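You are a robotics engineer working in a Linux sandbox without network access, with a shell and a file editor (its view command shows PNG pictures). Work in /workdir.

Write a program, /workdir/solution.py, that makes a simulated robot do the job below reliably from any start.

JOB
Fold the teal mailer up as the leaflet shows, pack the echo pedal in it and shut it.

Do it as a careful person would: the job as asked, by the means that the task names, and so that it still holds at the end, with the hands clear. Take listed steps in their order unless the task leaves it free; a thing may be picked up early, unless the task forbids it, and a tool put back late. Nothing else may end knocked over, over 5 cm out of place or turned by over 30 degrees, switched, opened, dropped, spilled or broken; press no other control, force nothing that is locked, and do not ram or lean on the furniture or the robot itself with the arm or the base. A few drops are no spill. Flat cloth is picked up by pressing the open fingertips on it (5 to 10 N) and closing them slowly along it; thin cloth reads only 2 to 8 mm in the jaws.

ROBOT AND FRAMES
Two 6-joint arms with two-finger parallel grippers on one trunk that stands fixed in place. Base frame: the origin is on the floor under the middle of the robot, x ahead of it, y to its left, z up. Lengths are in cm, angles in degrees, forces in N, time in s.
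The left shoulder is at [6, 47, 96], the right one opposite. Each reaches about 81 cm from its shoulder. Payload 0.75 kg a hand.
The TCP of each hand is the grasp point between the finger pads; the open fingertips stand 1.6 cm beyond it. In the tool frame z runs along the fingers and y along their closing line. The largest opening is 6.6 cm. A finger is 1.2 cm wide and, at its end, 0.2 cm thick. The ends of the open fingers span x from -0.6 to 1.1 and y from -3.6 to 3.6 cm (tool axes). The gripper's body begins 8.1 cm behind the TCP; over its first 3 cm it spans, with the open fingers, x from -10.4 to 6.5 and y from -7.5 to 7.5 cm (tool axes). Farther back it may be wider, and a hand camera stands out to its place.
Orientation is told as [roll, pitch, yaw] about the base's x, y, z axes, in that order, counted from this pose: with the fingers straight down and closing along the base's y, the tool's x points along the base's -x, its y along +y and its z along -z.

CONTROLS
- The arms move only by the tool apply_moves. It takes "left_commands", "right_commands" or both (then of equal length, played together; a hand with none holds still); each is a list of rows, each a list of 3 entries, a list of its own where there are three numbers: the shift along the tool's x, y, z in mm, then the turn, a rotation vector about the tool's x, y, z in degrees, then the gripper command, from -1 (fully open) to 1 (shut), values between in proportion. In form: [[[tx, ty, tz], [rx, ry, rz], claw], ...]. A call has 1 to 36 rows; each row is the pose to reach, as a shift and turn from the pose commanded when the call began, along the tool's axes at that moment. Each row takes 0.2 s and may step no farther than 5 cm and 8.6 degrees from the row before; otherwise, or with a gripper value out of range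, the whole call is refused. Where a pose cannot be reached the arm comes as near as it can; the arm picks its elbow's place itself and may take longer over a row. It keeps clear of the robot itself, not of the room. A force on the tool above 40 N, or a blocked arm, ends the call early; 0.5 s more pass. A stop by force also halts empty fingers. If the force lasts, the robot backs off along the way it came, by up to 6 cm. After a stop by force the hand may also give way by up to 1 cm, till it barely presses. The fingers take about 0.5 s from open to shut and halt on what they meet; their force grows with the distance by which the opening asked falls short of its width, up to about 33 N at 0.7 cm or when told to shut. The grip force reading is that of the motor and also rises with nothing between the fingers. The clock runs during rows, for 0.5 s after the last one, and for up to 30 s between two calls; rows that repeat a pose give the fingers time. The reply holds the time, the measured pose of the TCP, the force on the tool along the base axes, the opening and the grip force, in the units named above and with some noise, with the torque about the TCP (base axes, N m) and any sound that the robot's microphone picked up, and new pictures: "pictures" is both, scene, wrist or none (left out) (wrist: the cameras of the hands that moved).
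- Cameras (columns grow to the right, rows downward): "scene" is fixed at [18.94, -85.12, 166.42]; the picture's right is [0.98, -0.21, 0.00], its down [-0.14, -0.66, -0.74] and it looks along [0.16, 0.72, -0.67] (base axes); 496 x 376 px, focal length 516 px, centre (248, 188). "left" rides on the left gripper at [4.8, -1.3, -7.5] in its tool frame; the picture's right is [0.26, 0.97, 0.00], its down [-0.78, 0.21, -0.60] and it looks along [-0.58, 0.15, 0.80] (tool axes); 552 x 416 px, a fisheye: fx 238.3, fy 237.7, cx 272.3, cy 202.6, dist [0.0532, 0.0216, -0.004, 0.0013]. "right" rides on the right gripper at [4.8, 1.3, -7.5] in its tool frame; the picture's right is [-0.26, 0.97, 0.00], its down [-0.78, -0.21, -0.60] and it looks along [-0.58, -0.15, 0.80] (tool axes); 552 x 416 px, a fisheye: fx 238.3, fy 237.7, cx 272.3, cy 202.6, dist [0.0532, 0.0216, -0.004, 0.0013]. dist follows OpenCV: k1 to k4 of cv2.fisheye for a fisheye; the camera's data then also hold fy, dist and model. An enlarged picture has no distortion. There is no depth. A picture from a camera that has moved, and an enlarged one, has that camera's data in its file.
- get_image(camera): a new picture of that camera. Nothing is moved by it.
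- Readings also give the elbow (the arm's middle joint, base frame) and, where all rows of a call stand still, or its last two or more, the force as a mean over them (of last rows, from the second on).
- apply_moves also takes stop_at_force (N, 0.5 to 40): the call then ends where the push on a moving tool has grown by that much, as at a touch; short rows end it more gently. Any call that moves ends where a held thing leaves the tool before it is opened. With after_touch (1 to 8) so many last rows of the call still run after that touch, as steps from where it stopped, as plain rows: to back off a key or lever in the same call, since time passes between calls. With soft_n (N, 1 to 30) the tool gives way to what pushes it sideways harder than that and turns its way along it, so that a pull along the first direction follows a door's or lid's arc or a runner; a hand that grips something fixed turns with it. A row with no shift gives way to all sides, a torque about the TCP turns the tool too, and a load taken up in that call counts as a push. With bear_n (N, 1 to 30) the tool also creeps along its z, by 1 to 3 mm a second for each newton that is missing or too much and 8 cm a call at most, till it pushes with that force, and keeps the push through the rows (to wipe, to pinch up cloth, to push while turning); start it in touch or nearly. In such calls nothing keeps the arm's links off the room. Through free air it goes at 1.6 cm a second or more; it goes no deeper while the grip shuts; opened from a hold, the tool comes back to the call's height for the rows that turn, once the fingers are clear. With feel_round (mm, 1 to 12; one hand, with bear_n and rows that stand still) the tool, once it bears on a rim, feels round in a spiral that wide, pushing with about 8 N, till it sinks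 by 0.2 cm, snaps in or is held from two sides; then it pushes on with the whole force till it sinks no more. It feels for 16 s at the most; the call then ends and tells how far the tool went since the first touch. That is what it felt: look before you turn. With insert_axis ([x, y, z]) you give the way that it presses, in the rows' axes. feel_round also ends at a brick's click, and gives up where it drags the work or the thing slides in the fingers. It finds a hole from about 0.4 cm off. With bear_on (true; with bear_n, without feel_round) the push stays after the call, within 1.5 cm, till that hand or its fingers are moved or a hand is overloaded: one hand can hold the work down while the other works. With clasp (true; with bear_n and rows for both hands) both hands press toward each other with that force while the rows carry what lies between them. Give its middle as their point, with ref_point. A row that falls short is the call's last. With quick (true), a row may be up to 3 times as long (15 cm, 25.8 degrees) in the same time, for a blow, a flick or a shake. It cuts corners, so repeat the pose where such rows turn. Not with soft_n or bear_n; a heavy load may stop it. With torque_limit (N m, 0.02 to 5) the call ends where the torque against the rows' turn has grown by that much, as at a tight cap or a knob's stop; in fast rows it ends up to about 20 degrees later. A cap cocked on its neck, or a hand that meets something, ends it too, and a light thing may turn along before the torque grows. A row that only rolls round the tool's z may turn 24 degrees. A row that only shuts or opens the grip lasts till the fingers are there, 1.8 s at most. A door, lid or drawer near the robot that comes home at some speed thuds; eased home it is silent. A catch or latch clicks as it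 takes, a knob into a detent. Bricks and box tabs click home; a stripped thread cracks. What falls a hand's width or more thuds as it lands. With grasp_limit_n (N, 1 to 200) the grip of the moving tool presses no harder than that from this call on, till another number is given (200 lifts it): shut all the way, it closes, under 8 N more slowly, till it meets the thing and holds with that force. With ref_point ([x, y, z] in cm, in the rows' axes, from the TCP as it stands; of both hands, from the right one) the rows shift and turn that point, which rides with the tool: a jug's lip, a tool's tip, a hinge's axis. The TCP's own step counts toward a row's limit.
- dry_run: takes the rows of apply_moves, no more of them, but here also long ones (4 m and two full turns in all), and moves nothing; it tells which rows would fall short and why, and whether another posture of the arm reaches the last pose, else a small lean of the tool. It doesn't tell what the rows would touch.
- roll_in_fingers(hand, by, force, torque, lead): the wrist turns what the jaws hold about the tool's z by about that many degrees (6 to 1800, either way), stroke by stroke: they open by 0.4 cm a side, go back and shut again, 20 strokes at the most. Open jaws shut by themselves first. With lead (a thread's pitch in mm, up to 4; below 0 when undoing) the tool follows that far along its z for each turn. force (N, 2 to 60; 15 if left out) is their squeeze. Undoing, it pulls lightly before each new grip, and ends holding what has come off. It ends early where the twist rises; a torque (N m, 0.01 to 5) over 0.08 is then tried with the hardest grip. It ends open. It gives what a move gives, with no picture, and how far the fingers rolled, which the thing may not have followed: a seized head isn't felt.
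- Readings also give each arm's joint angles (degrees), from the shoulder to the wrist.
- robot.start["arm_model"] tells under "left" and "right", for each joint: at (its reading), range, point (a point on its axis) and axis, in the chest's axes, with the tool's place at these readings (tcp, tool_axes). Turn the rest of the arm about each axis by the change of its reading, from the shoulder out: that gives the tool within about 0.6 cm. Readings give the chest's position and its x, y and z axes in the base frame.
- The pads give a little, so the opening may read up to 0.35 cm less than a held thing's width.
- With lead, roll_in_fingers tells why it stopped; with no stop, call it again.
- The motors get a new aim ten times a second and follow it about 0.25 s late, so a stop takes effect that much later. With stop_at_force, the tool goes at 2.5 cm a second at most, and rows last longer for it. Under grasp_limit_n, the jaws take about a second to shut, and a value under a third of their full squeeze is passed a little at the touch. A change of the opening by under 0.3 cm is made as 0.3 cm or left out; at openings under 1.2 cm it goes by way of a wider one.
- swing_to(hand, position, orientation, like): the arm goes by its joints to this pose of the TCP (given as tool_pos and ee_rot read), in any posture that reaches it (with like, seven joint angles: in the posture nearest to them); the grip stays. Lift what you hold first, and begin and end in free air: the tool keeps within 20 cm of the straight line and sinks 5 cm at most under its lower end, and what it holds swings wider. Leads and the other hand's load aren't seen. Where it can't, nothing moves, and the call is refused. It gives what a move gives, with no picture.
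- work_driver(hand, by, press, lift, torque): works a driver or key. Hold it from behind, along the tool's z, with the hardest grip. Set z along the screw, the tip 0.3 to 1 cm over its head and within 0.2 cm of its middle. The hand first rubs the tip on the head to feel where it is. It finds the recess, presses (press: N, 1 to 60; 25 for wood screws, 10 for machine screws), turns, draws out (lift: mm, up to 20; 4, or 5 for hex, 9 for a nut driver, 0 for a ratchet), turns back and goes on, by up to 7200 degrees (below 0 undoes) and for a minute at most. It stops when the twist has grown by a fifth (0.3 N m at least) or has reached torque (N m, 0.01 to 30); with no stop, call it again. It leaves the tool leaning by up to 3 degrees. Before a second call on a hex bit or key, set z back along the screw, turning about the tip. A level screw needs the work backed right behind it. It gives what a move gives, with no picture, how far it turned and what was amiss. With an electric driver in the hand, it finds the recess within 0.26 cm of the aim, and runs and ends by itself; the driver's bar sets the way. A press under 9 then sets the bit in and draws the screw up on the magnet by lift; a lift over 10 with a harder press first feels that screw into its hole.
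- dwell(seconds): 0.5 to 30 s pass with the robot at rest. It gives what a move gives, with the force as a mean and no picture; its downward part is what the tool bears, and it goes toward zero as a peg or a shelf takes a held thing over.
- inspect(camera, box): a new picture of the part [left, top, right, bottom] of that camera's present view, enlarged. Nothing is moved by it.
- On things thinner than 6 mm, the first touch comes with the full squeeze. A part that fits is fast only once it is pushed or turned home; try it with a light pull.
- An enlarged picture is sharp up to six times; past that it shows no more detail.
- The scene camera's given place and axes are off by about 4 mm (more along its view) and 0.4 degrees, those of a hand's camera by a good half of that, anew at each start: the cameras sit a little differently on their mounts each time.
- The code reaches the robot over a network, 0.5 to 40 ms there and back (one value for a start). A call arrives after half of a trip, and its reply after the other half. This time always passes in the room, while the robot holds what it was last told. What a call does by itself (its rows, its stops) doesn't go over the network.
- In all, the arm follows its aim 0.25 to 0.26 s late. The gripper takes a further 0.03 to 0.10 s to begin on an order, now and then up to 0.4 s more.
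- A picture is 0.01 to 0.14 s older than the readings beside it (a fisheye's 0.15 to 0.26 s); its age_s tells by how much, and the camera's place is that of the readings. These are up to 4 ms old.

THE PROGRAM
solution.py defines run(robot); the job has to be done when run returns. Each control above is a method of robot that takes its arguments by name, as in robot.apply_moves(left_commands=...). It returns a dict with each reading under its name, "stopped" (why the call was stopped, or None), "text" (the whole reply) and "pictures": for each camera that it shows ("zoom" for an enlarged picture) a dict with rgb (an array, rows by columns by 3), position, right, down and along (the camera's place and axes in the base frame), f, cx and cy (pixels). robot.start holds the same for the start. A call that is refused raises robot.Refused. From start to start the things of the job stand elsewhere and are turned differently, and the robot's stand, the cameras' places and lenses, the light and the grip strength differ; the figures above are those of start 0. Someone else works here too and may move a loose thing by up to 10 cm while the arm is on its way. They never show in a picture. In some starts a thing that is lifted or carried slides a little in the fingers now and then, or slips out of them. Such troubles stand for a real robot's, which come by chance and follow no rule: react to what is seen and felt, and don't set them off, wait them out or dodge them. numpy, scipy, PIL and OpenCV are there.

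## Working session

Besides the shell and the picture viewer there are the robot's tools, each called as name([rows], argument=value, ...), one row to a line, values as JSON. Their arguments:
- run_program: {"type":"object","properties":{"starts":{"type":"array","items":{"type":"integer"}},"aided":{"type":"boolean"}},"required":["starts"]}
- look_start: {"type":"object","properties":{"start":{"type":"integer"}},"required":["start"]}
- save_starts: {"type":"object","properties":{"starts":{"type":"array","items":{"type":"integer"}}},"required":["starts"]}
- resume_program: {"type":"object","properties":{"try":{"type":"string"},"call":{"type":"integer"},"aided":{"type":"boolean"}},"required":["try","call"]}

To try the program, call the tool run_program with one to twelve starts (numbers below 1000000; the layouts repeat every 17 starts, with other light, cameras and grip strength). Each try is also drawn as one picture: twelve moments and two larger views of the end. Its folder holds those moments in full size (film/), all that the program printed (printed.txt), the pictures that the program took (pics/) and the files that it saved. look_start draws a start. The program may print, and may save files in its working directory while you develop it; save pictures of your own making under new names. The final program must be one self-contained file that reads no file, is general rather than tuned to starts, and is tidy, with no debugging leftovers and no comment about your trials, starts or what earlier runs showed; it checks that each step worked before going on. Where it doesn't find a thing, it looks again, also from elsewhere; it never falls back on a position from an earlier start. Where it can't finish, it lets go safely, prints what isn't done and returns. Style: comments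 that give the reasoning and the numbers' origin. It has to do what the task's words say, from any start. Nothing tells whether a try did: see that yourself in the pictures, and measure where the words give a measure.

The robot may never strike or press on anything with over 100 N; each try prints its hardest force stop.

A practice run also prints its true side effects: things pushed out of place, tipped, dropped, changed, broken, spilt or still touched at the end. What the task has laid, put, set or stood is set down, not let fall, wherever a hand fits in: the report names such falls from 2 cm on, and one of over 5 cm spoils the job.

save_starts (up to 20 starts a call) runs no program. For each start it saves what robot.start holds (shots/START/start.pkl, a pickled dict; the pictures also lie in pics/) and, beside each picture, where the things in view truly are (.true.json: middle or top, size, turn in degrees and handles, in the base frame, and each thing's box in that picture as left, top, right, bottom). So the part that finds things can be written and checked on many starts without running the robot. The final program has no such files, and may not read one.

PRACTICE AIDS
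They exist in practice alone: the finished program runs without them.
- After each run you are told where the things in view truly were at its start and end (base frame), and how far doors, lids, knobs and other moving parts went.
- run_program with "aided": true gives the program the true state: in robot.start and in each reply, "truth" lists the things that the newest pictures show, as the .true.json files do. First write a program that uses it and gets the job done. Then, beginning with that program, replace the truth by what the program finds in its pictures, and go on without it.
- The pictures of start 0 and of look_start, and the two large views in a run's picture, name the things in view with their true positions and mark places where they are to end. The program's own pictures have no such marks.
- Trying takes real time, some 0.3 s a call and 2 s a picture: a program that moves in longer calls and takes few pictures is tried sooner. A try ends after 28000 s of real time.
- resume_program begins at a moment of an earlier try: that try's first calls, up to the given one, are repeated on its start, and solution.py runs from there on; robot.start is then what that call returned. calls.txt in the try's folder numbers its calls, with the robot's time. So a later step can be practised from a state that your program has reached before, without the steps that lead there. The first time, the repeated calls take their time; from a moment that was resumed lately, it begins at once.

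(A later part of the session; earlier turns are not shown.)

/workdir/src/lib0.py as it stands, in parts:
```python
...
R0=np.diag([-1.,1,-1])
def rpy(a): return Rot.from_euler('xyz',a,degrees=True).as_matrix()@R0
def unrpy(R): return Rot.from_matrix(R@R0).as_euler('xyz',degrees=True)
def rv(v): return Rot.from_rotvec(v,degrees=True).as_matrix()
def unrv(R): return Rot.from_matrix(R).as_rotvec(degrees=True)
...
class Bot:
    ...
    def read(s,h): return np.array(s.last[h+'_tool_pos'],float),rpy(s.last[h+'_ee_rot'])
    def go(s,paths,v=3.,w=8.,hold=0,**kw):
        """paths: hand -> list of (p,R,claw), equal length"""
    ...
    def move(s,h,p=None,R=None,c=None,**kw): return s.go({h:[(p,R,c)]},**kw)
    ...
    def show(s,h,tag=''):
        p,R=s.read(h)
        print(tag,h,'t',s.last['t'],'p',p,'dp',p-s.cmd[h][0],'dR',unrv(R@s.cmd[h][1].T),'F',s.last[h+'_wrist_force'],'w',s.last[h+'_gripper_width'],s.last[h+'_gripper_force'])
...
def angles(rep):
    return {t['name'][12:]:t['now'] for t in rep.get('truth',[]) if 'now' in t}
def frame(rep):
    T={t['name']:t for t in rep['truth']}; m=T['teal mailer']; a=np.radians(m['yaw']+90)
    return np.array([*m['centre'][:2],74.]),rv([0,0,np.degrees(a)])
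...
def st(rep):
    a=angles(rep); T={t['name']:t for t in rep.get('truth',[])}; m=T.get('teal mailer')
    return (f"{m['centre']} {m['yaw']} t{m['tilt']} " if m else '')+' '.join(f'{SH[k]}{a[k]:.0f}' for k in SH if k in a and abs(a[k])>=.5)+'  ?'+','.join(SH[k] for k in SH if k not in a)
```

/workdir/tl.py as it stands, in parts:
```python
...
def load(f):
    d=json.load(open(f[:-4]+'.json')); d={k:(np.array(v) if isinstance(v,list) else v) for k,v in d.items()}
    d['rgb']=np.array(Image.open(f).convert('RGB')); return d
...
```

View /workdir/m1.png

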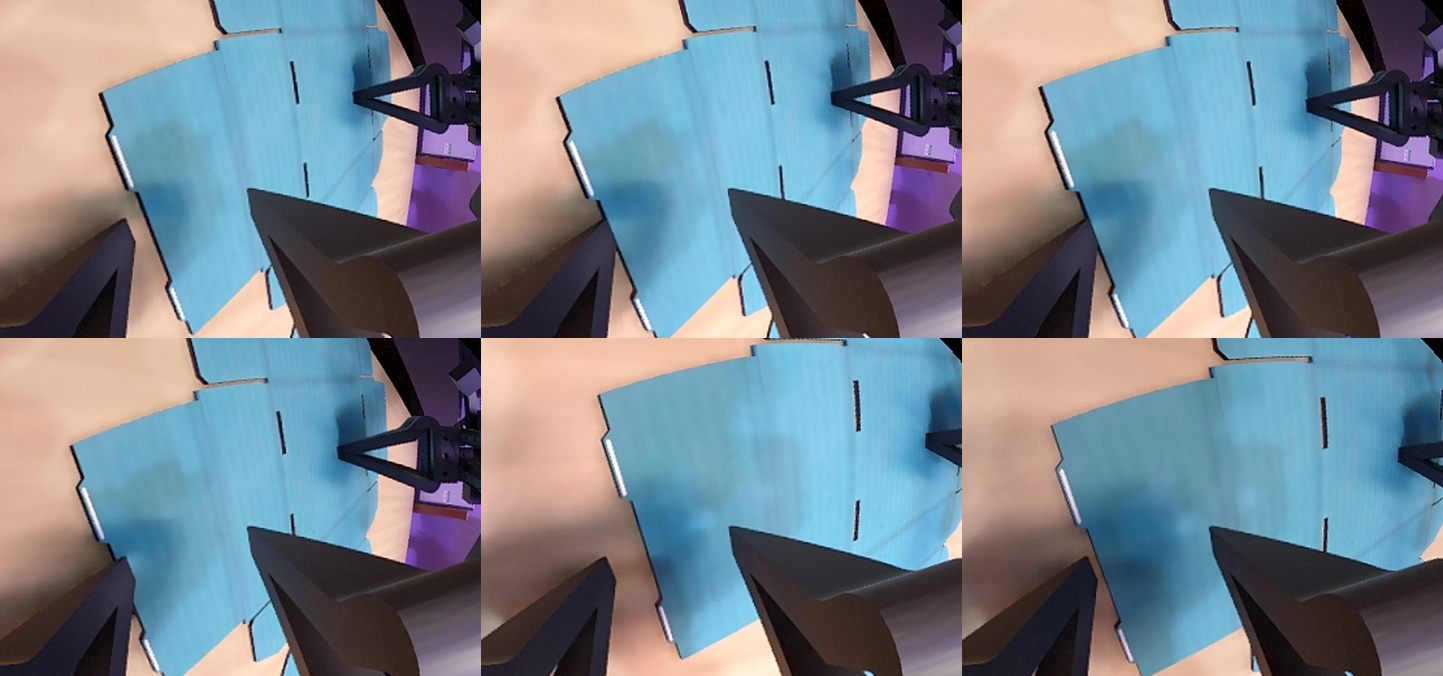

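```bash
cd /workdir; cat > e.py <<'E'
def run(robot):
    b=Bot(robot); c,M=frame(robot.start)
    def tp(p,R,off): return c+M@np.array(p,float)-M@R@np.array(off,float), M@R
    RL=rpy([0,0,0]); w=4.; cl=1-2*w/6.6
    tipL=[.25,0,1.6]; tipR=[.25,-w/2,1.6]
    def tipnow():
        p,R=b.read('right'); return M.T@(p+R@tipR-c)
    def log(r): print(tipnow(),r['right_wrist_force'],'L',r['left_tool_pos'],r['left_wrist_force'],st(r).split('?')[0])
    b.go({'left':[(*tp([0,3,3],RL,tipL),1),(*tp([0,3,.3],RL,tipL),1)]},hold=2); b.show('left')
    r=b.move('left',hold=6,bear_n=15,bear_on=True,pictures='wrist'); print(r['text'])
    c,M=frame(r)
    for tilt,z0 in ((50,.8),(25,.45),(0,.1)):
        RR=rpy([tilt,0,0]); print('TILT',tilt)
        b.move('right',*tp([0,-23,5],RR,tipR),cl)
        r=b.go({'right':[(*tp([0,-23,2],RR,tipR),cl),(*tp([0,-23,z0-.3],RR,tipR),cl)]},v=1); log(r)
        t0=np.array([0,-23,z0])
        for dv in (2,2.7,3.4):
            r=b.move('right',*tp(t0+[0,dv,-.3],RR,tipR),v=.3,pictures='wrist'); log(r)
        t0=t0+[0,3.4,0]
        for dv,dz in ((.1,1.5),(.6,3),(1.6,4.5)):
            r=b.move('right',*tp(t0+[0,dv,dz],RR,tipR),v=.3,pictures='wrist'); log(r)
        r=b.move('right',*tp(t0+[0,-3,5],RR,tipR),v=1,pictures='wrist'); log(r)
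        c,M=frame(r)
        if angles(r).get('right inner wall',0)>2: break
E
cat src/lib0.py e.py > solution.py
```

```text
(no output)
```

run_program(starts=[10], aided=true)

```text
start 10: the program ran to its end; ended at 20 s after 11 calls; force stops 0; side effects: pedal box is still touched; picture: runs/007_start10/film.png
truly, at the start (base frame, cm): teal mailer middle [31.6, -4.0, 74.1], turned -71.0 degrees; echo pedal middle [60.5, -25.0, 76.1], turned 32.0 degrees; teal mailer inside top [32.0, -3.9, 74.3], turned -71.0 degrees; teal mailer left back ear middle [35.7, 10.2, 74.1], turned to 0.0 degrees (shut 90.0, open 0.0); teal mailer left outer wall middle [27.5, 7.9, 74.1], turned to -0.0 degrees (shut 90.0, open 0.0); teal mailer left wall top middle [26.5, 10.8, 74.1], turned to 0.0 degrees (shut 90.0, open 0.0); teal mailer left inner wall middle [25.5, 13.7, 74.1], turned to 0.0 degrees (shut 90.0, open 0.0); teal mailer left lid wing middle [44.4, 11.8, 74.1], turned to 0.0 degrees (shut 90.0, open 0.0); teal mailer back wall middle [39.8, -1.2, 74.1], turned to -0.0 degrees (shut 90.0, open 0.0); teal mailer lid middle [47.8, 1.6, 74.1], turned to -0.0 degrees (shut 90.0, open 0.0); teal mailer left front ear middle [19.6, 4.7, 74.1], turned to -0.0 degrees (shut 90.0, open 0.0); teal mailer right inner wall middle [37.7, -21.7, 74.1], turned to 0.0 degrees (shut 90.0, open 0.0); teal mailer right wall top middle [36.7, -18.8, 74.1], turned to 0.0 degrees (shut 90.0, open 0.0); teal mailer front wall middle [23.4, -6.8, 74.1], turned to 0.0 degrees (shut 90.0, open 0.0); teal mailer right outer wall middle [35.7, -15.9, 74.1], turned to -0.0 degrees (shut 90.0, open 0.0); teal mailer right front ear middle [27.5, -18.2, 74.1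], turned to -0.0 degrees (shut 90.0, open 0.0)
truly, at the end (base frame, cm): teal mailer middle [31.9, -4.5, 74.1], turned -70.0 degrees; echo pedal middle [60.5, -25.0, 76.1], turned 32.0 degrees; teal mailer inside top [32.3, -4.3, 74.3], turned -70.0 degrees; teal mailer right inner wall middle [38.1, -22.0, 74.9], turned to 16.6 degrees (shut 90.0, open 0.0); teal mailer back wall middle [40.1, -1.6, 74.2], turned to 0.0 degrees (shut 90.0, open 0.0); teal mailer right wall top middle [37.2, -19.3, 74.1], turned to -0.0 degrees (shut 90.0, open 0.0); teal mailer front wall middle [23.8, -7.4, 74.2], turned to 0.1 degrees (shut 90.0, open 0.0); teal mailer left outer wall middle [27.7, 7.4, 74.2], turned to 0.1 degrees (shut 90.0, open 0.0); teal mailer right outer wall middle [36.1, -16.4, 74.1], turned to 0.0 degrees (shut 90.0, open 0.0); teal mailer left back ear middle [35.9, 9.8, 74.2], turned to 0.0 degrees (shut 90.0, open 0.0); teal mailer left front ear middle [19.8, 4.0, 74.2], turned to 0.0 degrees (shut 90.0, open 0.0); teal mailer left wall top middle [26.6, 10.3, 74.2], turned to -0.0 degrees (shut 90.0, open 0.0); teal mailer right front ear middle [27.9, -18.7, 74.2], turned to -0.0 degrees (shut 90.0, open 0.0); teal mailer right back ear middle [44.0, -13.0, 74.2], turned to 0.0 degrees (shut 90.0, open 0.0); teal mailer left inner wall middle [25.6, 13.1, 74.2], turned to -0.0 degrees (shut 90.0, open 0.0); teal mailer lid middle [48.0, 1.3, 74.2], turned to 0.0 degrees (shut 90.0, open 0.0)
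truly, parts that move: teal mailer left back ear turns from 90 (shut) to 0 (open) degrees: 0 at the start, 0 to 0 on the way, 0 at the end; teal mailer left outer wall turns from 90 (shut) to 0 (open) degrees: -0 at the start, -0 to 0.1 on the way, 0.1 at the end; teal mailer left wall top turns from 90 (shut) to 0 (open) degrees: 0 at the start, 0 to 0 on the way, -0 at the end; teal mailer left inner wall turns from 90 (shut) to 0 (open) degrees: 0 at the start, 0 to 0 on the way, -0 at the end; teal mailer left lid wing turns from 90 (shut) to 0 (open) degrees: 0 at the start, 0 to 0 on the way, -0 at the end; teal mailer back wall turns from 90 (shut) to 0 (open) degrees: -0 at the start, -0 to -0 on the way, 0 at the end; teal mailer lid turns from 90 (shut) to 0 (open) degrees: -0 at the start, -0 to -0 on the way, 0 at the end; teal mailer left front ear turns from 90 (shut) to 0 (open) degrees: -0 at the start, -0 to -0 on the way, 0 at the end
 left t 2.8 p [30.94 -0.96 76.06] dp [0.08 0.12 0.16] dR [ 0.6  0.1 -0.1] F [-6.0, 12.2, 5.0] w 0.0 25.6
t: 4.7
left_tool_pos: [31.11, -1.29, 76.05]
left_ee_rot: [-0.3, -0.3, 18.9]
left_wrist_force: [-3.0, 8.2, 15.7]
left_mean force: [-4.99, 10.63, 15.23]
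left_still pressing with: 15
left_torque: [0.21, 0.25, -0.05]
left_gripper_width: 0.0
left_gripper_force: 25.5
left_joint angles: [62.6, 52.8, 0.0, 63.7, -0.2, 63.2, 81.6]
left_elbow: [18.59, 22.59, 109.42]
right_tool_pos: [38.84, -31.71, 100.65]
right_ee_rot: [-0.3, 0.5, 0.1]
right_wrist_force: [0.1, 0.9, 0.1]
right_mean force: [1.05, 0.07, 0.5]
right_torque: [0.03, 0.04, -0.02]
right_gripper_width: 6.6
right_gripper_force: 0.1
right_joint angles: [25.0, 1.8, 0.0, 98.2, -0.1, 80.7, 24.9]
right_elbow: [12.21, -44.09, 125.8]
left joints allow a turn about the tool's z of: [250.0, -90.0]
chest position: [-0.02, 0.01, 96.01]
chest axes: [[1.0, 0.0, 0.0002], [0.0, 1.0, -0.0001], [-0.0002, 0.0001, 1.0]]
TILT 50
[ -0.42 -22.79   0.77] [-11.0, -5.9, 13.1] L [31.15, -1.37, 76.04] [-4.6, 9.8, 16.3] [31.8, -4.5, 74.1] -71.0 t0   
[  0.26 -22.05   0.77] [-0.3, -8.7, 7.3] L [31.17, -1.42, 76.03] [-3.0, 9.1, 18.4] [31.9, -4.6, 74.1] -71.0 t0   
[  0.48 -21.53   0.81] [4.0, -12.8, 13.4] L [31.16, -1.43, 76.05] [-6.0, 13.6, 16.2] [31.9, -4.6, 74.1] -71.0 t0   
[  0.72 -21.48   0.82] [3.4, -20.1, 14.9] L [31.15, -1.38, 76.05] [-5.5, 13.6, 18.6] [31.9, -4.5, 74.1] -71.0 t0   
[  0.25 -21.39   0.88] [12.5, -14.2, -5.7] L [31.17, -1.35, 76.05] [-4.3, 8.7, 17.3] [31.9, -4.5, 74.1] -71.0 t0   
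[  0.33 -21.1    2.5 ] [9.7, -17.8, -1.3] L [31.18, -1.31, 76.05] [-4.3, 8.9, 16.9] [31.9, -4.5, 74.1] -71.0 t0 rW7 rI9  
[  0.36 -19.59   4.86] [5.5, -15.7, 8.5] L [31.19, -1.32, 76.05] [-3.0, 8.9, 15.7] [31.9, -4.5, 74.1] -70.0 t0 rW6 rI41  
[ -0.47 -22.36   5.15] [-5.9, 0.3, 0.5] L [31.19, -1.35, 76.05] [-1.2, 3.5, 16.7] [31.9, -4.5, 74.1] -70.0 t0 rI17
```

```bash
cd /workdir; grep -v -E "^(left_|right_|chest)" $(ls -d runs/* | tail -1)/printed.txt | head -22
```

```text
 left t 2.8 p [30.94 -0.96 76.06] dp [0.08 0.12 0.16] dR [ 0.6  0.1 -0.1] F [-6.0, 12.2, 5.0] w 0.0 25.6
t: 4.7
left joints allow a turn about the tool's z of: [250.0, -90.0]
TILT 50
[ -0.42 -22.79   0.77] [-11.0, -5.9, 13.1] L [31.15, -1.37, 76.04] [-4.6, 9.8, 16.3] [31.8, -4.5, 74.1] -71.0 t0   
[  0.26 -22.05   0.77] [-0.3, -8.7, 7.3] L [31.17, -1.42, 76.03] [-3.0, 9.1, 18.4] [31.9, -4.6, 74.1] -71.0 t0   
[  0.48 -21.53   0.81] [4.0, -12.8, 13.4] L [31.16, -1.43, 76.05] [-6.0, 13.6, 16.2] [31.9, -4.6, 74.1] -71.0 t0   
[  0.72 -21.48   0.82] [3.4, -20.1, 14.9] L [31.15, -1.38, 76.05] [-5.5, 13.6, 18.6] [31.9, -4.5, 74.1] -71.0 t0   
[  0.25 -21.39   0.88] [12.5, -14.2, -5.7] L [31.17, -1.35, 76.05] [-4.3, 8.7, 17.3] [31.9, -4.5, 74.1] -71.0 t0   
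[  0.33 -21.1    2.5 ] [9.7, -17.8, -1.3] L [31.18, -1.31, 76.05] [-4.3, 8.9, 16.9] [31.9, -4.5, 74.1] -71.0 t0 rW7 rI9  
[  0.36 -19.59   4.86] [5.5, -15.7, 8.5] L [31.19, -1.32, 76.05] [-3.0, 8.9, 15.7] [31.9, -4.5, 74.1] -70.0 t0 rW6 rI41  
[ -0.47 -22.36   5.15] [-5.9, 0.3, 0.5] L [31.19, -1.35, 76.05] [-1.2, 3.5, 16.7] [31.9, -4.5, 74.1] -70.0 t0 rI17  
```

```bash
cd /workdir; cat > e.py <<'E'
def run(robot):
    b=Bot(robot); c,M=frame(robot.start)
    def tp(p,R,off): return c+M@np.array(p,float)-M@R@np.array(off,float), M@R
    tipR=[.25,0,1.6]; RR=rpy([45,0,0])
    def tipnow():
        p,R=b.read('right'); return M.T@(p+R@tipR-c)
    def log(r): print(r['t'],tipnow(),r['right_wrist_force'],st(r).split('?')[0].split('t0')[-1], [l for l in r['text'].split('\n') if 'sound' in l])
    b.move('right',*tp([0,-24,5],RR,tipR),1)
    b.move('right',*tp([0,-24,.9],RR,tipR),1,v=1)
    for v,z in ((-19,1),(-16,1.2),(-22,1.2),(-14,1.2),(-12,1.5),(-20,1.5),(-10.5,2.5),(-9,3.5),(-16,3.5),(-7.5,3.5),(-6,3),(-15,4)):
        r=b.move('right',*tp([0,v,z],RR,tipR),v=1,pictures='wrist'); log(r)
    robot.dwell(seconds=10); log(robot.get_image(camera='right')|{k:v for k,v in r.items() if k!='truth'})
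    r=b.move('right',*tp([0,-20,12],RR,tipR),v=2,pictures='both'); log(r)
E
cat src/lib0.py e.py > solution.py
```

```text
(no output)
```

resume_program(try="007_start10", call=11, aided=true)

```text
start 10: the program ran to its end; ended at 56 s after 17 calls; force stops 1, the hardest at 40 N; side effects: pedal box is still touched; picture: runs/008_start10/film.png
truly, at the start (base frame, cm): teal mailer middle [31.6, -4.0, 74.1], turned -71.0 degrees; echo pedal middle [60.5, -25.0, 76.1], turned 32.0 degrees; teal mailer inside top [32.0, -3.9, 74.3], turned -71.0 degrees; teal mailer left back ear middle [35.7, 10.2, 74.1], turned to 0.0 degrees (shut 90.0, open 0.0); teal mailer left outer wall middle [27.5, 7.9, 74.1], turned to -0.0 degrees (shut 90.0, open 0.0); teal mailer left wall top middle [26.5, 10.8, 74.1], turned to 0.0 degrees (shut 90.0, open 0.0); teal mailer left inner wall middle [25.5, 13.7, 74.1], turned to 0.0 degrees (shut 90.0, open 0.0); teal mailer left lid wing middle [44.4, 11.8, 74.1], turned to 0.0 degrees (shut 90.0, open 0.0); teal mailer back wall middle [39.8, -1.2, 74.1], turned to -0.0 degrees (shut 90.0, open 0.0); teal mailer lid middle [47.8, 1.6, 74.1], turned to -0.0 degrees (shut 90.0, open 0.0); teal mailer left front ear middle [19.6, 4.7, 74.1], turned to -0.0 degrees (shut 90.0, open 0.0); teal mailer right inner wall middle [37.7, -21.7, 74.1], turned to 0.0 degrees (shut 90.0, open 0.0); teal mailer right wall top middle [36.7, -18.8, 74.1], turned to 0.0 degrees (shut 90.0, open 0.0); teal mailer front wall middle [23.4, -6.8, 74.1], turned to 0.0 degrees (shut 90.0, open 0.0); teal mailer right outer wall middle [35.7, -15.9, 74.1], turned to -0.0 degrees (shut 90.0, open 0.0); teal mailer right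 front ear middle [27.5, -18.2, 74.1], turned to -0.0 degrees (shut 90.0, open 0.0)
truly, at the end (base frame, cm): teal mailer middle [29.7, 6.5, 74.2], turned -76.0 degrees; echo pedal middle [60.5, -25.0, 76.1], turned 32.0 degrees; teal mailer inside top [30.1, 6.6, 74.3], turned -76.0 degrees; teal mailer right outer wall middle [32.8, -5.7, 74.2], turned to -0.0 degrees (shut 90.0, open 0.0); teal mailer right wall top middle [33.6, -8.7, 74.2], turned to 0.5 degrees (shut 90.0, open 0.0); teal mailer right front ear middle [24.4, -7.3, 74.2], turned to 0.5 degrees (shut 90.0, open 0.0); teal mailer right back ear middle [40.9, -3.2, 74.2], turned to 0.6 degrees (shut 90.0, open 0.0); teal mailer right inner wall middle [34.3, -11.5, 75.0], turned to 18.3 degrees (shut 90.0, open 0.0); teal mailer front wall middle [21.3, 4.4, 74.2], turned to 0.6 degrees (shut 90.0, open 0.0); teal mailer back wall middle [38.1, 8.6, 74.2], turned to -0.0 degrees (shut 90.0, open 0.0); teal mailer right lid wing middle [49.1, 0.3, 74.2], turned to 0.3 degrees (shut 90.0, open 0.0); teal mailer lid middle [46.3, 10.7, 74.1], turned to 0.0 degrees (shut 90.0, open 0.0); teal mailer left outer wall middle [26.6, 18.7, 74.2], turned to 0.1 degrees (shut 90.0, open 0.0); teal mailer left front ear middle [18.5, 16.1, 74.2], turned to 0.4 degrees (shut 90.0, open 0.0); teal mailer left back ear middle [35.0, 20.3, 74.2], turned to 0.4 degrees (shut 90.0, open 0.0); teal mailer left wall top middle [25.9, 21.7, 74.2], turned to -0.0 degrees (shut 90.0, open 0.0)
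truly, parts that move: teal mailer left back ear turns from 90 (shut) to 0 (open) degrees: 0 at the start, 0 to 0.5 on the way, 0.4 at the end; teal mailer left outer wall turns from 90 (shut) to 0 (open) degrees: -0 at the start, -0 to 0.7 on the way, 0.1 at the end; teal mailer left wall top turns from 90 (shut) to 0 (open) degrees: 0 at the start, -0.1 to 0 on the way, -0 at the end; teal mailer left inner wall turns from 90 (shut) to 0 (open) degrees: 0 at the start, -0.1 to 0 on the way, -0.1 at the end; teal mailer left lid wing turns from 90 (shut) to 0 (open) degrees: 0 at the start, 0 to 0 on the way, -0 at the end; teal mailer back wall turns from 90 (shut) to 0 (open) degrees: -0 at the start, -0 to 0.2 on the way, -0 at the end; teal mailer lid turns from 90 (shut) to 0 (open) degrees: -0 at the start, -0.2 to -0 on the way, 0 at the end; teal mailer left front ear turns from 90 (shut) to 0 (open) degrees: -0 at the start, -0 to 0.5 on the way, 0.4 at the end
23.7 [  0.57 -21.13   0.94] [8.0, -15.5, 1.0]  rW-1 rI13   []
25.1 [  1.02 -18.84   0.88] [12.7, -18.2, -0.5]  lO0 lfe0 lbe0 rW-1 rI13   []
26.8 [  0.04 -22.06   1.15] [-3.7, -0.4, 0.2]  lO1 lfe0 lbe0 rW-1 rI15   []
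STOP stopped in row 8 (left hand): the force on the tool passed its limit at 40 N (the readings are from after the stop); the commanded pose is now the measured one
29.0 [  0.73 -18.15   0.75] [0.5, 2.1, -0.3]  F1 lO1 rW-1 rI13 rfe0 rbe1   []
30.9 [ -0.14 -12.48   1.02] [5.2, 1.0, -3.7]  F1 rW-0 rI15 rfe0 rbe1   []
33.1 [ -0.35 -20.19   1.05] [-2.5, 0.0, -1.6]  F1 rW-0 rI15 rfe0 rbe1   []
35.6 [ -0.62 -11.28   1.47] [2.4, -1.4, -5.1]  F1 rI15 rfe0 rbe1   []
36.5 [-0.76 -9.85  2.24] [-1.0, -3.0, -4.6]  F1 rW2 rI21 rfe0 rbe1   []
38.5 [ -0.12 -16.26   2.62] [6.2, 3.2, -5.5]  F1 rW1 rI18 rfe0 rbe1   []
40.8 [-0.5  -8.16  3.08] [-3.1, -2.9, 0.3]  F1 rW0 rI18 rfe0 rbe1   []
41.8 [-0.2  -6.62  3.38] [-6.6, -4.5, 3.3]  F1 rW0 rI18 rfe0 rbe1   []
44.3 [ -0.17 -15.16   3.17] [5.1, 2.4, -5.7]  F1 rW0 rI18 rfe0 rbe1   []
44.3 [ -0.17 -15.16   3.17] [5.1, 2.4, -5.7]  F1 rW0 rI18 rfe0 rbe1   []
56.4 [ -0.43 -20.19  11.02] [-2.1, 0.5, -4.7]  F1 rW0 rI18 rfe0 rbe1   []
```

```bash
cd /workdir
cat > src/kin0.py <<'E'
def fk0(h,q):
    q=np.array(q,float); s=-1 if h=='left' else 1
    p=np.array([6,-47.*s,96]); R=rv([0,0,s*q[0]])@rv([0,q[1],0]); pts=[p]
    p=p+R@[6,0,30]; pts.append(p); R=R@rv([0,q[3]-90,0]); p=p+R@[30,0,0]; pts.append(p)
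    R=R@rv([s*q[4],0,0])@rv([0,q[5],0])@rv([s*q[6],0,0])
    return p+R@[20,0,0],R@np.array([[0,0,1],[0,1,0],[-1,0,0.]])@np.diag([-1,1,1.])@np.diag([-1,1,1.]),pts
E
python3 -c "
from tl import *
exec(open('src/kin0.py').read())
for i in (0,1,5,9):
  s=pickle.load(open(f'shots/{i}/start.pkl','rb'))
  for h in H:
    m=s['arm_model'][h]; p,R,_=fk0(h,m['at']); print(p-s[h+'_tool_pos'],p-m['tcp']-[0,0,96],unrv(R@rpy(s[h+'_ee_rot']).T))
p,R,_=fk0('right',[61.0, 29.1, 0.0, 120.2, -127.0, 90.0, 52.4]); print(p,unrpy(R))
p,R,_=fk0('left',[62.6, 52.8, 0.0, 63.7, -0.2, 63.2, 81.6]); print(p,unrpy(R))
"
```

```text
[ 0.01 -0.03 -0.05] [ 0.02 -0.03 -0.04] [-0.03  0.04  0.01]
[ 0.05 -0.03 -0.01] [ 0.02 -0.02 -0.03] [0.02 0.01 0.11]
[ 0.03 -0.02 -0.04] [ 0.02 -0.03 -0.04] [ 0.04  0.01 -0.04]
[ 0.05 -0.02 -0.03] [ 0.03 -0.02 -0.03] [-0.01  0.08  0.1 ]
[ 0.01 -0.04 -0.03] [ 0.01 -0.04 -0.04] [ 0.01  0.06 -0.08]
[ 0.01  0.04 -0.05] [ 0.02  0.03 -0.04] [-0.04  0.05  0.07]
[ 0.   -0.01 -0.04] [ 0.02 -0.04 -0.04] [ 0.03  0.09 -0.01]
[ 0.02  0.04 -0.04] [ 0.02  0.03 -0.03] [-0.03  0.08  0.03]
[ 42.03 -14.95  99.64] [-108.28   11.63   90.13]
[31.13 -1.34 75.97] [-0.27 -0.22 18.91]
```

```bash
cd /workdir; cat > src/kin0.py <<'E'
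TOOLM=np.array([[0,0,1],[0,1,0],[-1,0,0.]])
def fk0(h,q):
    q=np.array(q,float); s=-1 if h=='left' else 1
    p=np.array([6,-47.*s,96]); R=rv([0,0,s*q[0]])@rv([0,q[1],0]); pts=[p]
    p=p+R@[6,0,30]; pts.append(p); R=R@rv([0,q[3]-90,0]); p=p+R@[30,0,0]; pts.append(p)
    R=R@rv([s*q[4],0,0])@rv([0,q[5],0])@rv([s*q[6],0,0])
    return p+R@[19.96,0,0],R@TOOLM,pts
def ik0(h,p,R):
    s=-1 if h=='left' else 1
    W=p-19.96*R[:,2]-[6,-47.*s,96]; az=np.degrees(np.arctan2(W[1],W[0])); r=np.hypot(W[0],W[1]); d=np.linalg.norm(W); L=np.hypot(6,30)
    if d>60.3: return None
    a=np.degrees(np.arccos((L*L+d*d-900)/(2*L*d))); e=np.degrees(np.arccos((L*L+900-d*d)/(60*L)))
    q1=90-np.degrees(np.arctan2(W[2],r))-a-11.31; q3=180-e+11.31
    F=rv([0,0,az])@rv([0,q1+q3-90,0]); A=F.T@R@TOOLM.T
    x=Rot.from_matrix(A).as_euler('XYX',degrees=True)
    return np.array([s*az,q1,0,q3,s*x[0],x[1],s*x[2]])
class Rec:
    def __init__(s,r): s._r=r; s.start=r.start; s.Refused=r.Refused; s.log=[('start',{},s._strip(r.start))]
    def _strip(s,rep): return {k:(v if k!='pictures' else {c:{a:x for a,x in p.items() if a!='rgb'} for c,p in v.items()}) for k,v in rep.items()}
    def __getattr__(s,n):
        f=getattr(s._r,n)
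        def g(**k):
            rep=f(**k); s.log.append((n,k,s._strip(rep))); pickle.dump(s.log,open('log.pkl','wb')); return rep
        return g
E
cat > e.py <<'E'
def handpts(p,R):
    P=np.array([[0,3.6,1.6],[0,-3.6,1.6],[2,7.5,-8],[2,-7.5,-8],[-2,7.5,-8],[-2,-7.5,-8],[6.5,0,-7],[-10.5,2,-11],[-10.5,-2,-11],[-10,0,-15],[0,0,-23],[0,3,-20],[0,-3,-20]])
    return p+P@R.T
def okpose(h,p,R):
    q=ik0(h,p,R)
    if q is None or q[3]<25 or q[5]>120 or q[5]<15 or abs(q[4])>150 or abs(q[6])>165: return False
    P=handpts(p,R)
    return not ((P[:,2]<78).any() or ((P[:,0]<21)&(P[:,2]<87)).any() or (P[:,0]>57).any() or ((P[:,0]>47)&(P[:,1]<-12)&(P[:,2]<82)).any())
def run(robot):
    robot=Rec(robot); b=Bot(robot); c,M=frame(robot.start); rng=np.random.default_rng(int(c[0]*10))
    b.go({'left':[([35,45,105],R0,-1)],'right':[([35,-45,105],R0,-1)]},pictures='scene')
    for h in H:
        s=1 if h=='left' else -1; n=0
        while n<26:
            tip=c+M@[rng.uniform(-5,15),s*rng.uniform(-2,18),rng.uniform(5,20)]
            R=rpy([-s*rng.uniform(-25,50),rng.uniform(-40,30),rng.uniform(-60,60)-s*15]); p=tip-1.6*R[:,2]
            if not okpose(h,p,R): continue
            p0,Q=b.cmd[h]; d=unrv(Q.T@R)
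            if not all(okpose(h,p0+f*(p-p0),Q@rv(d*f)) for f in (.2,.4,.6,.8)): continue
            b.move(h,p,R,v=4,hold=2,pictures='wrist'); n+=1
        b.move(h,[35,45*s,105],R0)
E
cat src/lib0.py src/kin0.py e.py > solution.py
```

```text
(no output)
```

run_program(starts=[7,10,12], aided=true)

```text
start 7: the program ran to its end; ended at 138 s after 55 calls; force stops 0; side effects: none; picture: runs/009_start7/film.png
truly, at the start (base frame, cm): teal mailer middle [31.0, -0.5, 74.1], turned -85.0 degrees; echo pedal middle [52.3, -21.7, 76.1], turned -93.0 degrees; teal mailer inside top [31.4, -0.4, 74.3], turned -85.0 degrees; teal mailer right inner wall middle [32.5, -19.1, 74.1], turned to 0.0 degrees (shut 90.0, open 0.0); teal mailer left back ear middle [38.5, 12.3, 74.1], turned to 0.0 degrees (shut 90.0, open 0.0); teal mailer left outer wall middle [29.9, 12.1, 74.1], turned to -0.0 degrees (shut 90.0, open 0.0); teal mailer right wall top middle [32.3, -16.1, 74.1], turned to 0.0 degrees (shut 90.0, open 0.0); teal mailer left wall top middle [29.7, 15.2, 74.1], turned to 0.0 degrees (shut 90.0, open 0.0); teal mailer back wall middle [39.6, 0.2, 74.1], turned to -0.0 degrees (shut 90.0, open 0.0); teal mailer right back ear middle [40.5, -11.8, 74.1], turned to 0.0 degrees (shut 90.0, open 0.0); teal mailer left inner wall middle [29.4, 18.2, 74.1], turned to 0.0 degrees (shut 90.0, open 0.0); teal mailer right outer wall middle [32.0, -13.0, 74.1], turned to -0.0 degrees (shut 90.0, open 0.0); teal mailer left lid wing middle [47.3, 11.6, 74.1], turned to 0.0 degrees (shut 90.0, open 0.0); teal mailer left front ear middle [21.5, 10.9, 74.1], turned to -0.0 degrees (shut 90.0, open 0.0); teal mailer lid middle [48.1, 0.9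, 74.1], turned to -0.0 degrees (shut 90.0, open 0.0); teal mailer front wall middle [22.4, -1.2, 74.1], turned to 0.0 degrees (shut 90.0, open 0.0)
truly, at the end (base frame, cm): teal mailer middle [31.0, -0.5, 74.1], turned -85.0 degrees; echo pedal middle [52.3, -21.7, 76.1], turned -93.0 degrees; teal mailer inside top [31.4, -0.4, 74.3], turned -85.0 degrees; teal mailer right inner wall middle [32.5, -19.1, 74.1], turned to 0.0 degrees (shut 90.0, open 0.0); teal mailer left inner wall middle [29.4, 18.2, 74.1], turned to 0.0 degrees (shut 90.0, open 0.0); teal mailer right wall top middle [32.3, -16.1, 74.1], turned to 0.0 degrees (shut 90.0, open 0.0); teal mailer left wall top middle [29.7, 15.2, 74.1], turned to 0.0 degrees (shut 90.0, open 0.0); teal mailer right outer wall middle [32.0, -13.0, 74.1], turned to -0.0 degrees (shut 90.0, open 0.0); teal mailer right back ear middle [40.5, -11.8, 74.1], turned to 0.0 degrees (shut 90.0, open 0.0)
truly, parts that move: teal mailer right inner wall turns from 90 (shut) to 0 (open) degrees: 0 at the start, 0 to 0 on the way, 0 at the end; teal mailer left back ear turns from 90 (shut) to 0 (open) degrees: 0 at the start, 0 to 0 on the way, 0 at the end; teal mailer left outer wall turns from 90 (shut) to 0 (open) degrees: -0 at the start, -0 to -0 on the way, -0 at the end; teal mailer right wall top turns from 90 (shut) to 0 (open) degrees: 0 at the start, 0 to 0 on the way, 0 at the end; teal mailer left wall top turns from 90 (shut) to 0 (open) degrees: 0 at the start, 0 to 0 on the way, 0 at the end; teal mailer back wall turns from 90 (shut) to 0 (open) degrees: -0 at the start, -0 to -0 on the way, -0 at the end; teal mailer right back ear turns from 90 (shut) to 0 (open) degrees: 0 at the start, 0 to 0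 on the way, 0 at the end; teal mailer left inner wall turns from 90 (shut) to 0 (open) degrees: 0 at the start, 0 to 0 on the way, 0 at the end

start 10: the program ran to its end; ended at 141 s after 55 calls; force stops 0; side effects: none; picture: runs/009_start10/film.png
truly, at the start (base frame, cm): teal mailer middle [31.6, -4.0, 74.1], turned -71.0 degrees; echo pedal middle [60.5, -25.0, 76.1], turned 32.0 degrees; teal mailer inside top [32.0, -3.9, 74.3], turned -71.0 degrees; teal mailer left back ear middle [35.7, 10.2, 74.1], turned to 0.0 degrees (shut 90.0, open 0.0); teal mailer left outer wall middle [27.5, 7.9, 74.1], turned to -0.0 degrees (shut 90.0, open 0.0); teal mailer left wall top middle [26.5, 10.8, 74.1], turned to 0.0 degrees (shut 90.0, open 0.0); teal mailer left inner wall middle [25.5, 13.7, 74.1], turned to 0.0 degrees (shut 90.0, open 0.0); teal mailer left lid wing middle [44.4, 11.8, 74.1], turned to 0.0 degrees (shut 90.0, open 0.0); teal mailer back wall middle [39.8, -1.2, 74.1], turned to -0.0 degrees (shut 90.0, open 0.0); teal mailer lid middle [47.8, 1.6, 74.1], turned to -0.0 degrees (shut 90.0, open 0.0); teal mailer left front ear middle [19.6, 4.7, 74.1], turned to -0.0 degrees (shut 90.0, open 0.0); teal mailer right inner wall middle [37.7, -21.7, 74.1], turned to 0.0 degrees (shut 90.0, open 0.0); teal mailer right wall top middle [36.7, -18.8, 74.1], turned to 0.0 degrees (shut 90.0, open 0.0); teal mailer front wall middle [23.4, -6.8, 74.1], turned to 0.0 degrees (shut 90.0, open 0.0); teal mailer right outer wall middle [35.7, -15.9, 74.1], turned to -0.0 degrees (shut 90.0, open 0.0); teal mailer right front ear middle [27.5, -18.2, 74.1], turned to -0.0 degrees (shut 90.0, open 0.0)
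truly, at the end (base frame, cm): teal mailer middle [31.6, -4.0, 74.1], turned -71.0 degrees; echo pedal middle [60.5, -25.0, 76.1], turned 32.0 degrees; teal mailer inside top [32.0, -3.9, 74.3], turned -71.0 degrees; teal mailer right inner wall middle [37.7, -21.7, 74.1], turned to 0.0 degrees (shut 90.0, open 0.0); teal mailer right wall top middle [36.7, -18.8, 74.1], turned to 0.0 degrees (shut 90.0, open 0.0); teal mailer right front ear middle [27.5, -18.2, 74.1], turned to -0.0 degrees (shut 90.0, open 0.0); teal mailer right outer wall middle [35.7, -15.9, 74.1], turned to -0.0 degrees (shut 90.0, open 0.0); teal mailer left inner wall middle [25.5, 13.7, 74.1], turned to 0.0 degrees (shut 90.0, open 0.0)
truly, parts that move: teal mailer left back ear turns from 90 (shut) to 0 (open) degrees: 0 at the start, 0 to 0 on the way, 0 at the end; teal mailer left outer wall turns from 90 (shut) to 0 (open) degrees: -0 at the start, -0 to -0 on the way, -0 at the end; teal mailer left wall top turns from 90 (shut) to 0 (open) degrees: 0 at the start, 0 to 0 on the way, 0 at the end; teal mailer left inner wall turns from 90 (shut) to 0 (open) degrees: 0 at the start, 0 to 0 on the way, 0 at the end; teal mailer left lid wing turns from 90 (shut) to 0 (open) degrees: 0 at the start, 0 to 0 on the way, 0 at the end; teal mailer back wall turns from 90 (shut) to 0 (open) degrees: -0 at the start, -0 to -0 on the way, -0 at the end; teal mailer lid turns from 90 (shut) to 0 (open) degrees: -0 at the start, -0 to -0 on the way, -0 at the end; teal mailer left front ear turns from 90 (shut) to 0 (open) degrees: -0 at the start, -0 to -0 on the way, -0 at the end

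start 12: the program ran to its end; ended at 134 s after 55 calls; force stops 0; side effects: none; picture: runs/009_start12/film.png
truly, at the start (base frame, cm): teal mailer middle [34.1, -3.5, 74.1], turned -79.0 degrees; echo pedal middle [60.2, -23.4, 76.1], turned 91.0 degrees; teal mailer inside top [34.5, -3.4, 74.3], turned -79.0 degrees; teal mailer left outer wall middle [31.8, 8.9, 74.1], turned to -0.0 degrees (shut 90.0, open 0.0); teal mailer left front ear middle [23.5, 6.9, 74.1], turned to -0.0 degrees (shut 90.0, open 0.0); teal mailer left wall top middle [31.2, 12.0, 74.1], turned to 0.0 degrees (shut 90.0, open 0.0); teal mailer left inner wall middle [30.6, 14.9, 74.1], turned to 0.0 degrees (shut 90.0, open 0.0); teal mailer right inner wall middle [37.5, -21.9, 74.1], turned to 0.0 degrees (shut 90.0, open 0.0); teal mailer right wall top middle [37.0, -18.9, 74.1], turned to 0.0 degrees (shut 90.0, open 0.0); teal mailer left back ear middle [40.2, 10.0, 74.1], turned to 0.0 degrees (shut 90.0, open 0.0); teal mailer front wall middle [25.6, -5.1, 74.1], turned to 0.0 degrees (shut 90.0, open 0.0); teal mailer right outer wall middle [36.4, -15.9, 74.1], turned to -0.0 degrees (shut 90.0, open 0.0); teal mailer right back ear middle [44.7, -13.8, 74.1], turned to 0.0 degrees (shut 90.0, open 0.0); teal mailer back wall middle [42.6, -1.9, 74.1], turned to -0.0 degrees (shut 90.0, open 0.0); teal mailer right front ear middle [27.9, -16.9, 74.1], turned to -0.0 degrees (shut 90.0, open 0.0); teal mailer left lid wing middle [49.1, 10.2, 74.1], turned to 0.0 degrees (shut 90.0, open 0.0)
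truly, at the end (base frame, cm): teal mailer middle [34.1, -3.5, 74.1], turned -79.0 degrees; echo pedal middle [60.2, -23.4, 76.1], turned 91.0 degrees; teal mailer inside top [34.5, -3.4, 74.3], turned -79.0 degrees; teal mailer right inner wall middle [37.5, -21.9, 74.1], turned to 0.0 degrees (shut 90.0, open 0.0); teal mailer right wall top middle [37.0, -18.9, 74.1], turned to 0.0 degrees (shut 90.0, open 0.0); teal mailer right front ear middle [27.9, -16.9, 74.1], turned to -0.0 degrees (shut 90.0, open 0.0); teal mailer right outer wall middle [36.4, -15.9, 74.1], turned to -0.0 degrees (shut 90.0, open 0.0); teal mailer left inner wall middle [30.6, 14.9, 74.1], turned to 0.0 degrees (shut 90.0, open 0.0); teal mailer right back ear middle [44.7, -13.8, 74.1], turned to 0.0 degrees (shut 90.0, open 0.0)
truly, parts that move: teal mailer left outer wall turns from 90 (shut) to 0 (open) degrees: -0 at the start, -0 to -0 on the way, -0 at the end; teal mailer left front ear turns from 90 (shut) to 0 (open) degrees: -0 at the start, -0 to -0 on the way, -0 at the end; teal mailer left wall top turns from 90 (shut) to 0 (open) degrees: 0 at the start, 0 to 0 on the way, 0 at the end; teal mailer left inner wall turns from 90 (shut) to 0 (open) degrees: 0 at the start, 0 to 0 on the way, 0 at the end; teal mailer right inner wall turns from 90 (shut) to 0 (open) degrees: 0 at the start, 0 to 0 on the way, 0 at the end; teal mailer right wall top turns from 90 (shut) to 0 (open) degrees: 0 at the start, 0 to 0 on the way, 0 at the end; teal mailer left back ear turns from 90 (shut) to 0 (open) degrees: 0 at the start, 0 to 0 on the way, 0 at the end; teal mailer front wall turns from 90 (shut) to 0 (open) degrees: 0 at the start, 0 to 0 on the way, 0 at the end
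```

```bash
cd /workdir; ls -ld --time-style=full-iso runs/*/{solution.py,printed.txt,film} | tail -9
```

```text
drwxr-xr-x 2 agent agent 4096 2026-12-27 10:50:51.766643823 +0000 runs/009_start10/film
-rw-r--r-- 1 agent agent    0 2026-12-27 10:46:35.010955269 +0000 runs/009_start10/printed.txt
-rw-r--r-- 1 agent agent 7289 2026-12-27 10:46:34.456872488 +0000 runs/009_start10/solution.py
drwxr-xr-x 2 agent agent 4096 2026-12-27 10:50:31.550644731 +0000 runs/009_start12/film
-rw-r--r-- 1 agent agent    0 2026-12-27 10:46:33.610655416 +0000 runs/009_start12/printed.txt
-rw-r--r-- 1 agent agent 7289 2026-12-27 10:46:33.073675509 +0000 runs/009_start12/solution.py
drwxr-xr-x 2 agent agent 4096 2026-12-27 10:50:48.510643969 +0000 runs/009_start7/film
-rw-r--r-- 1 agent agent    0 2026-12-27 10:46:35.680098428 +0000 runs/009_start7/printed.txt
-rw-r--r-- 1 agent agent 7289 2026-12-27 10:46:35.086370078 +0000 runs/009_start7/solution.py
```

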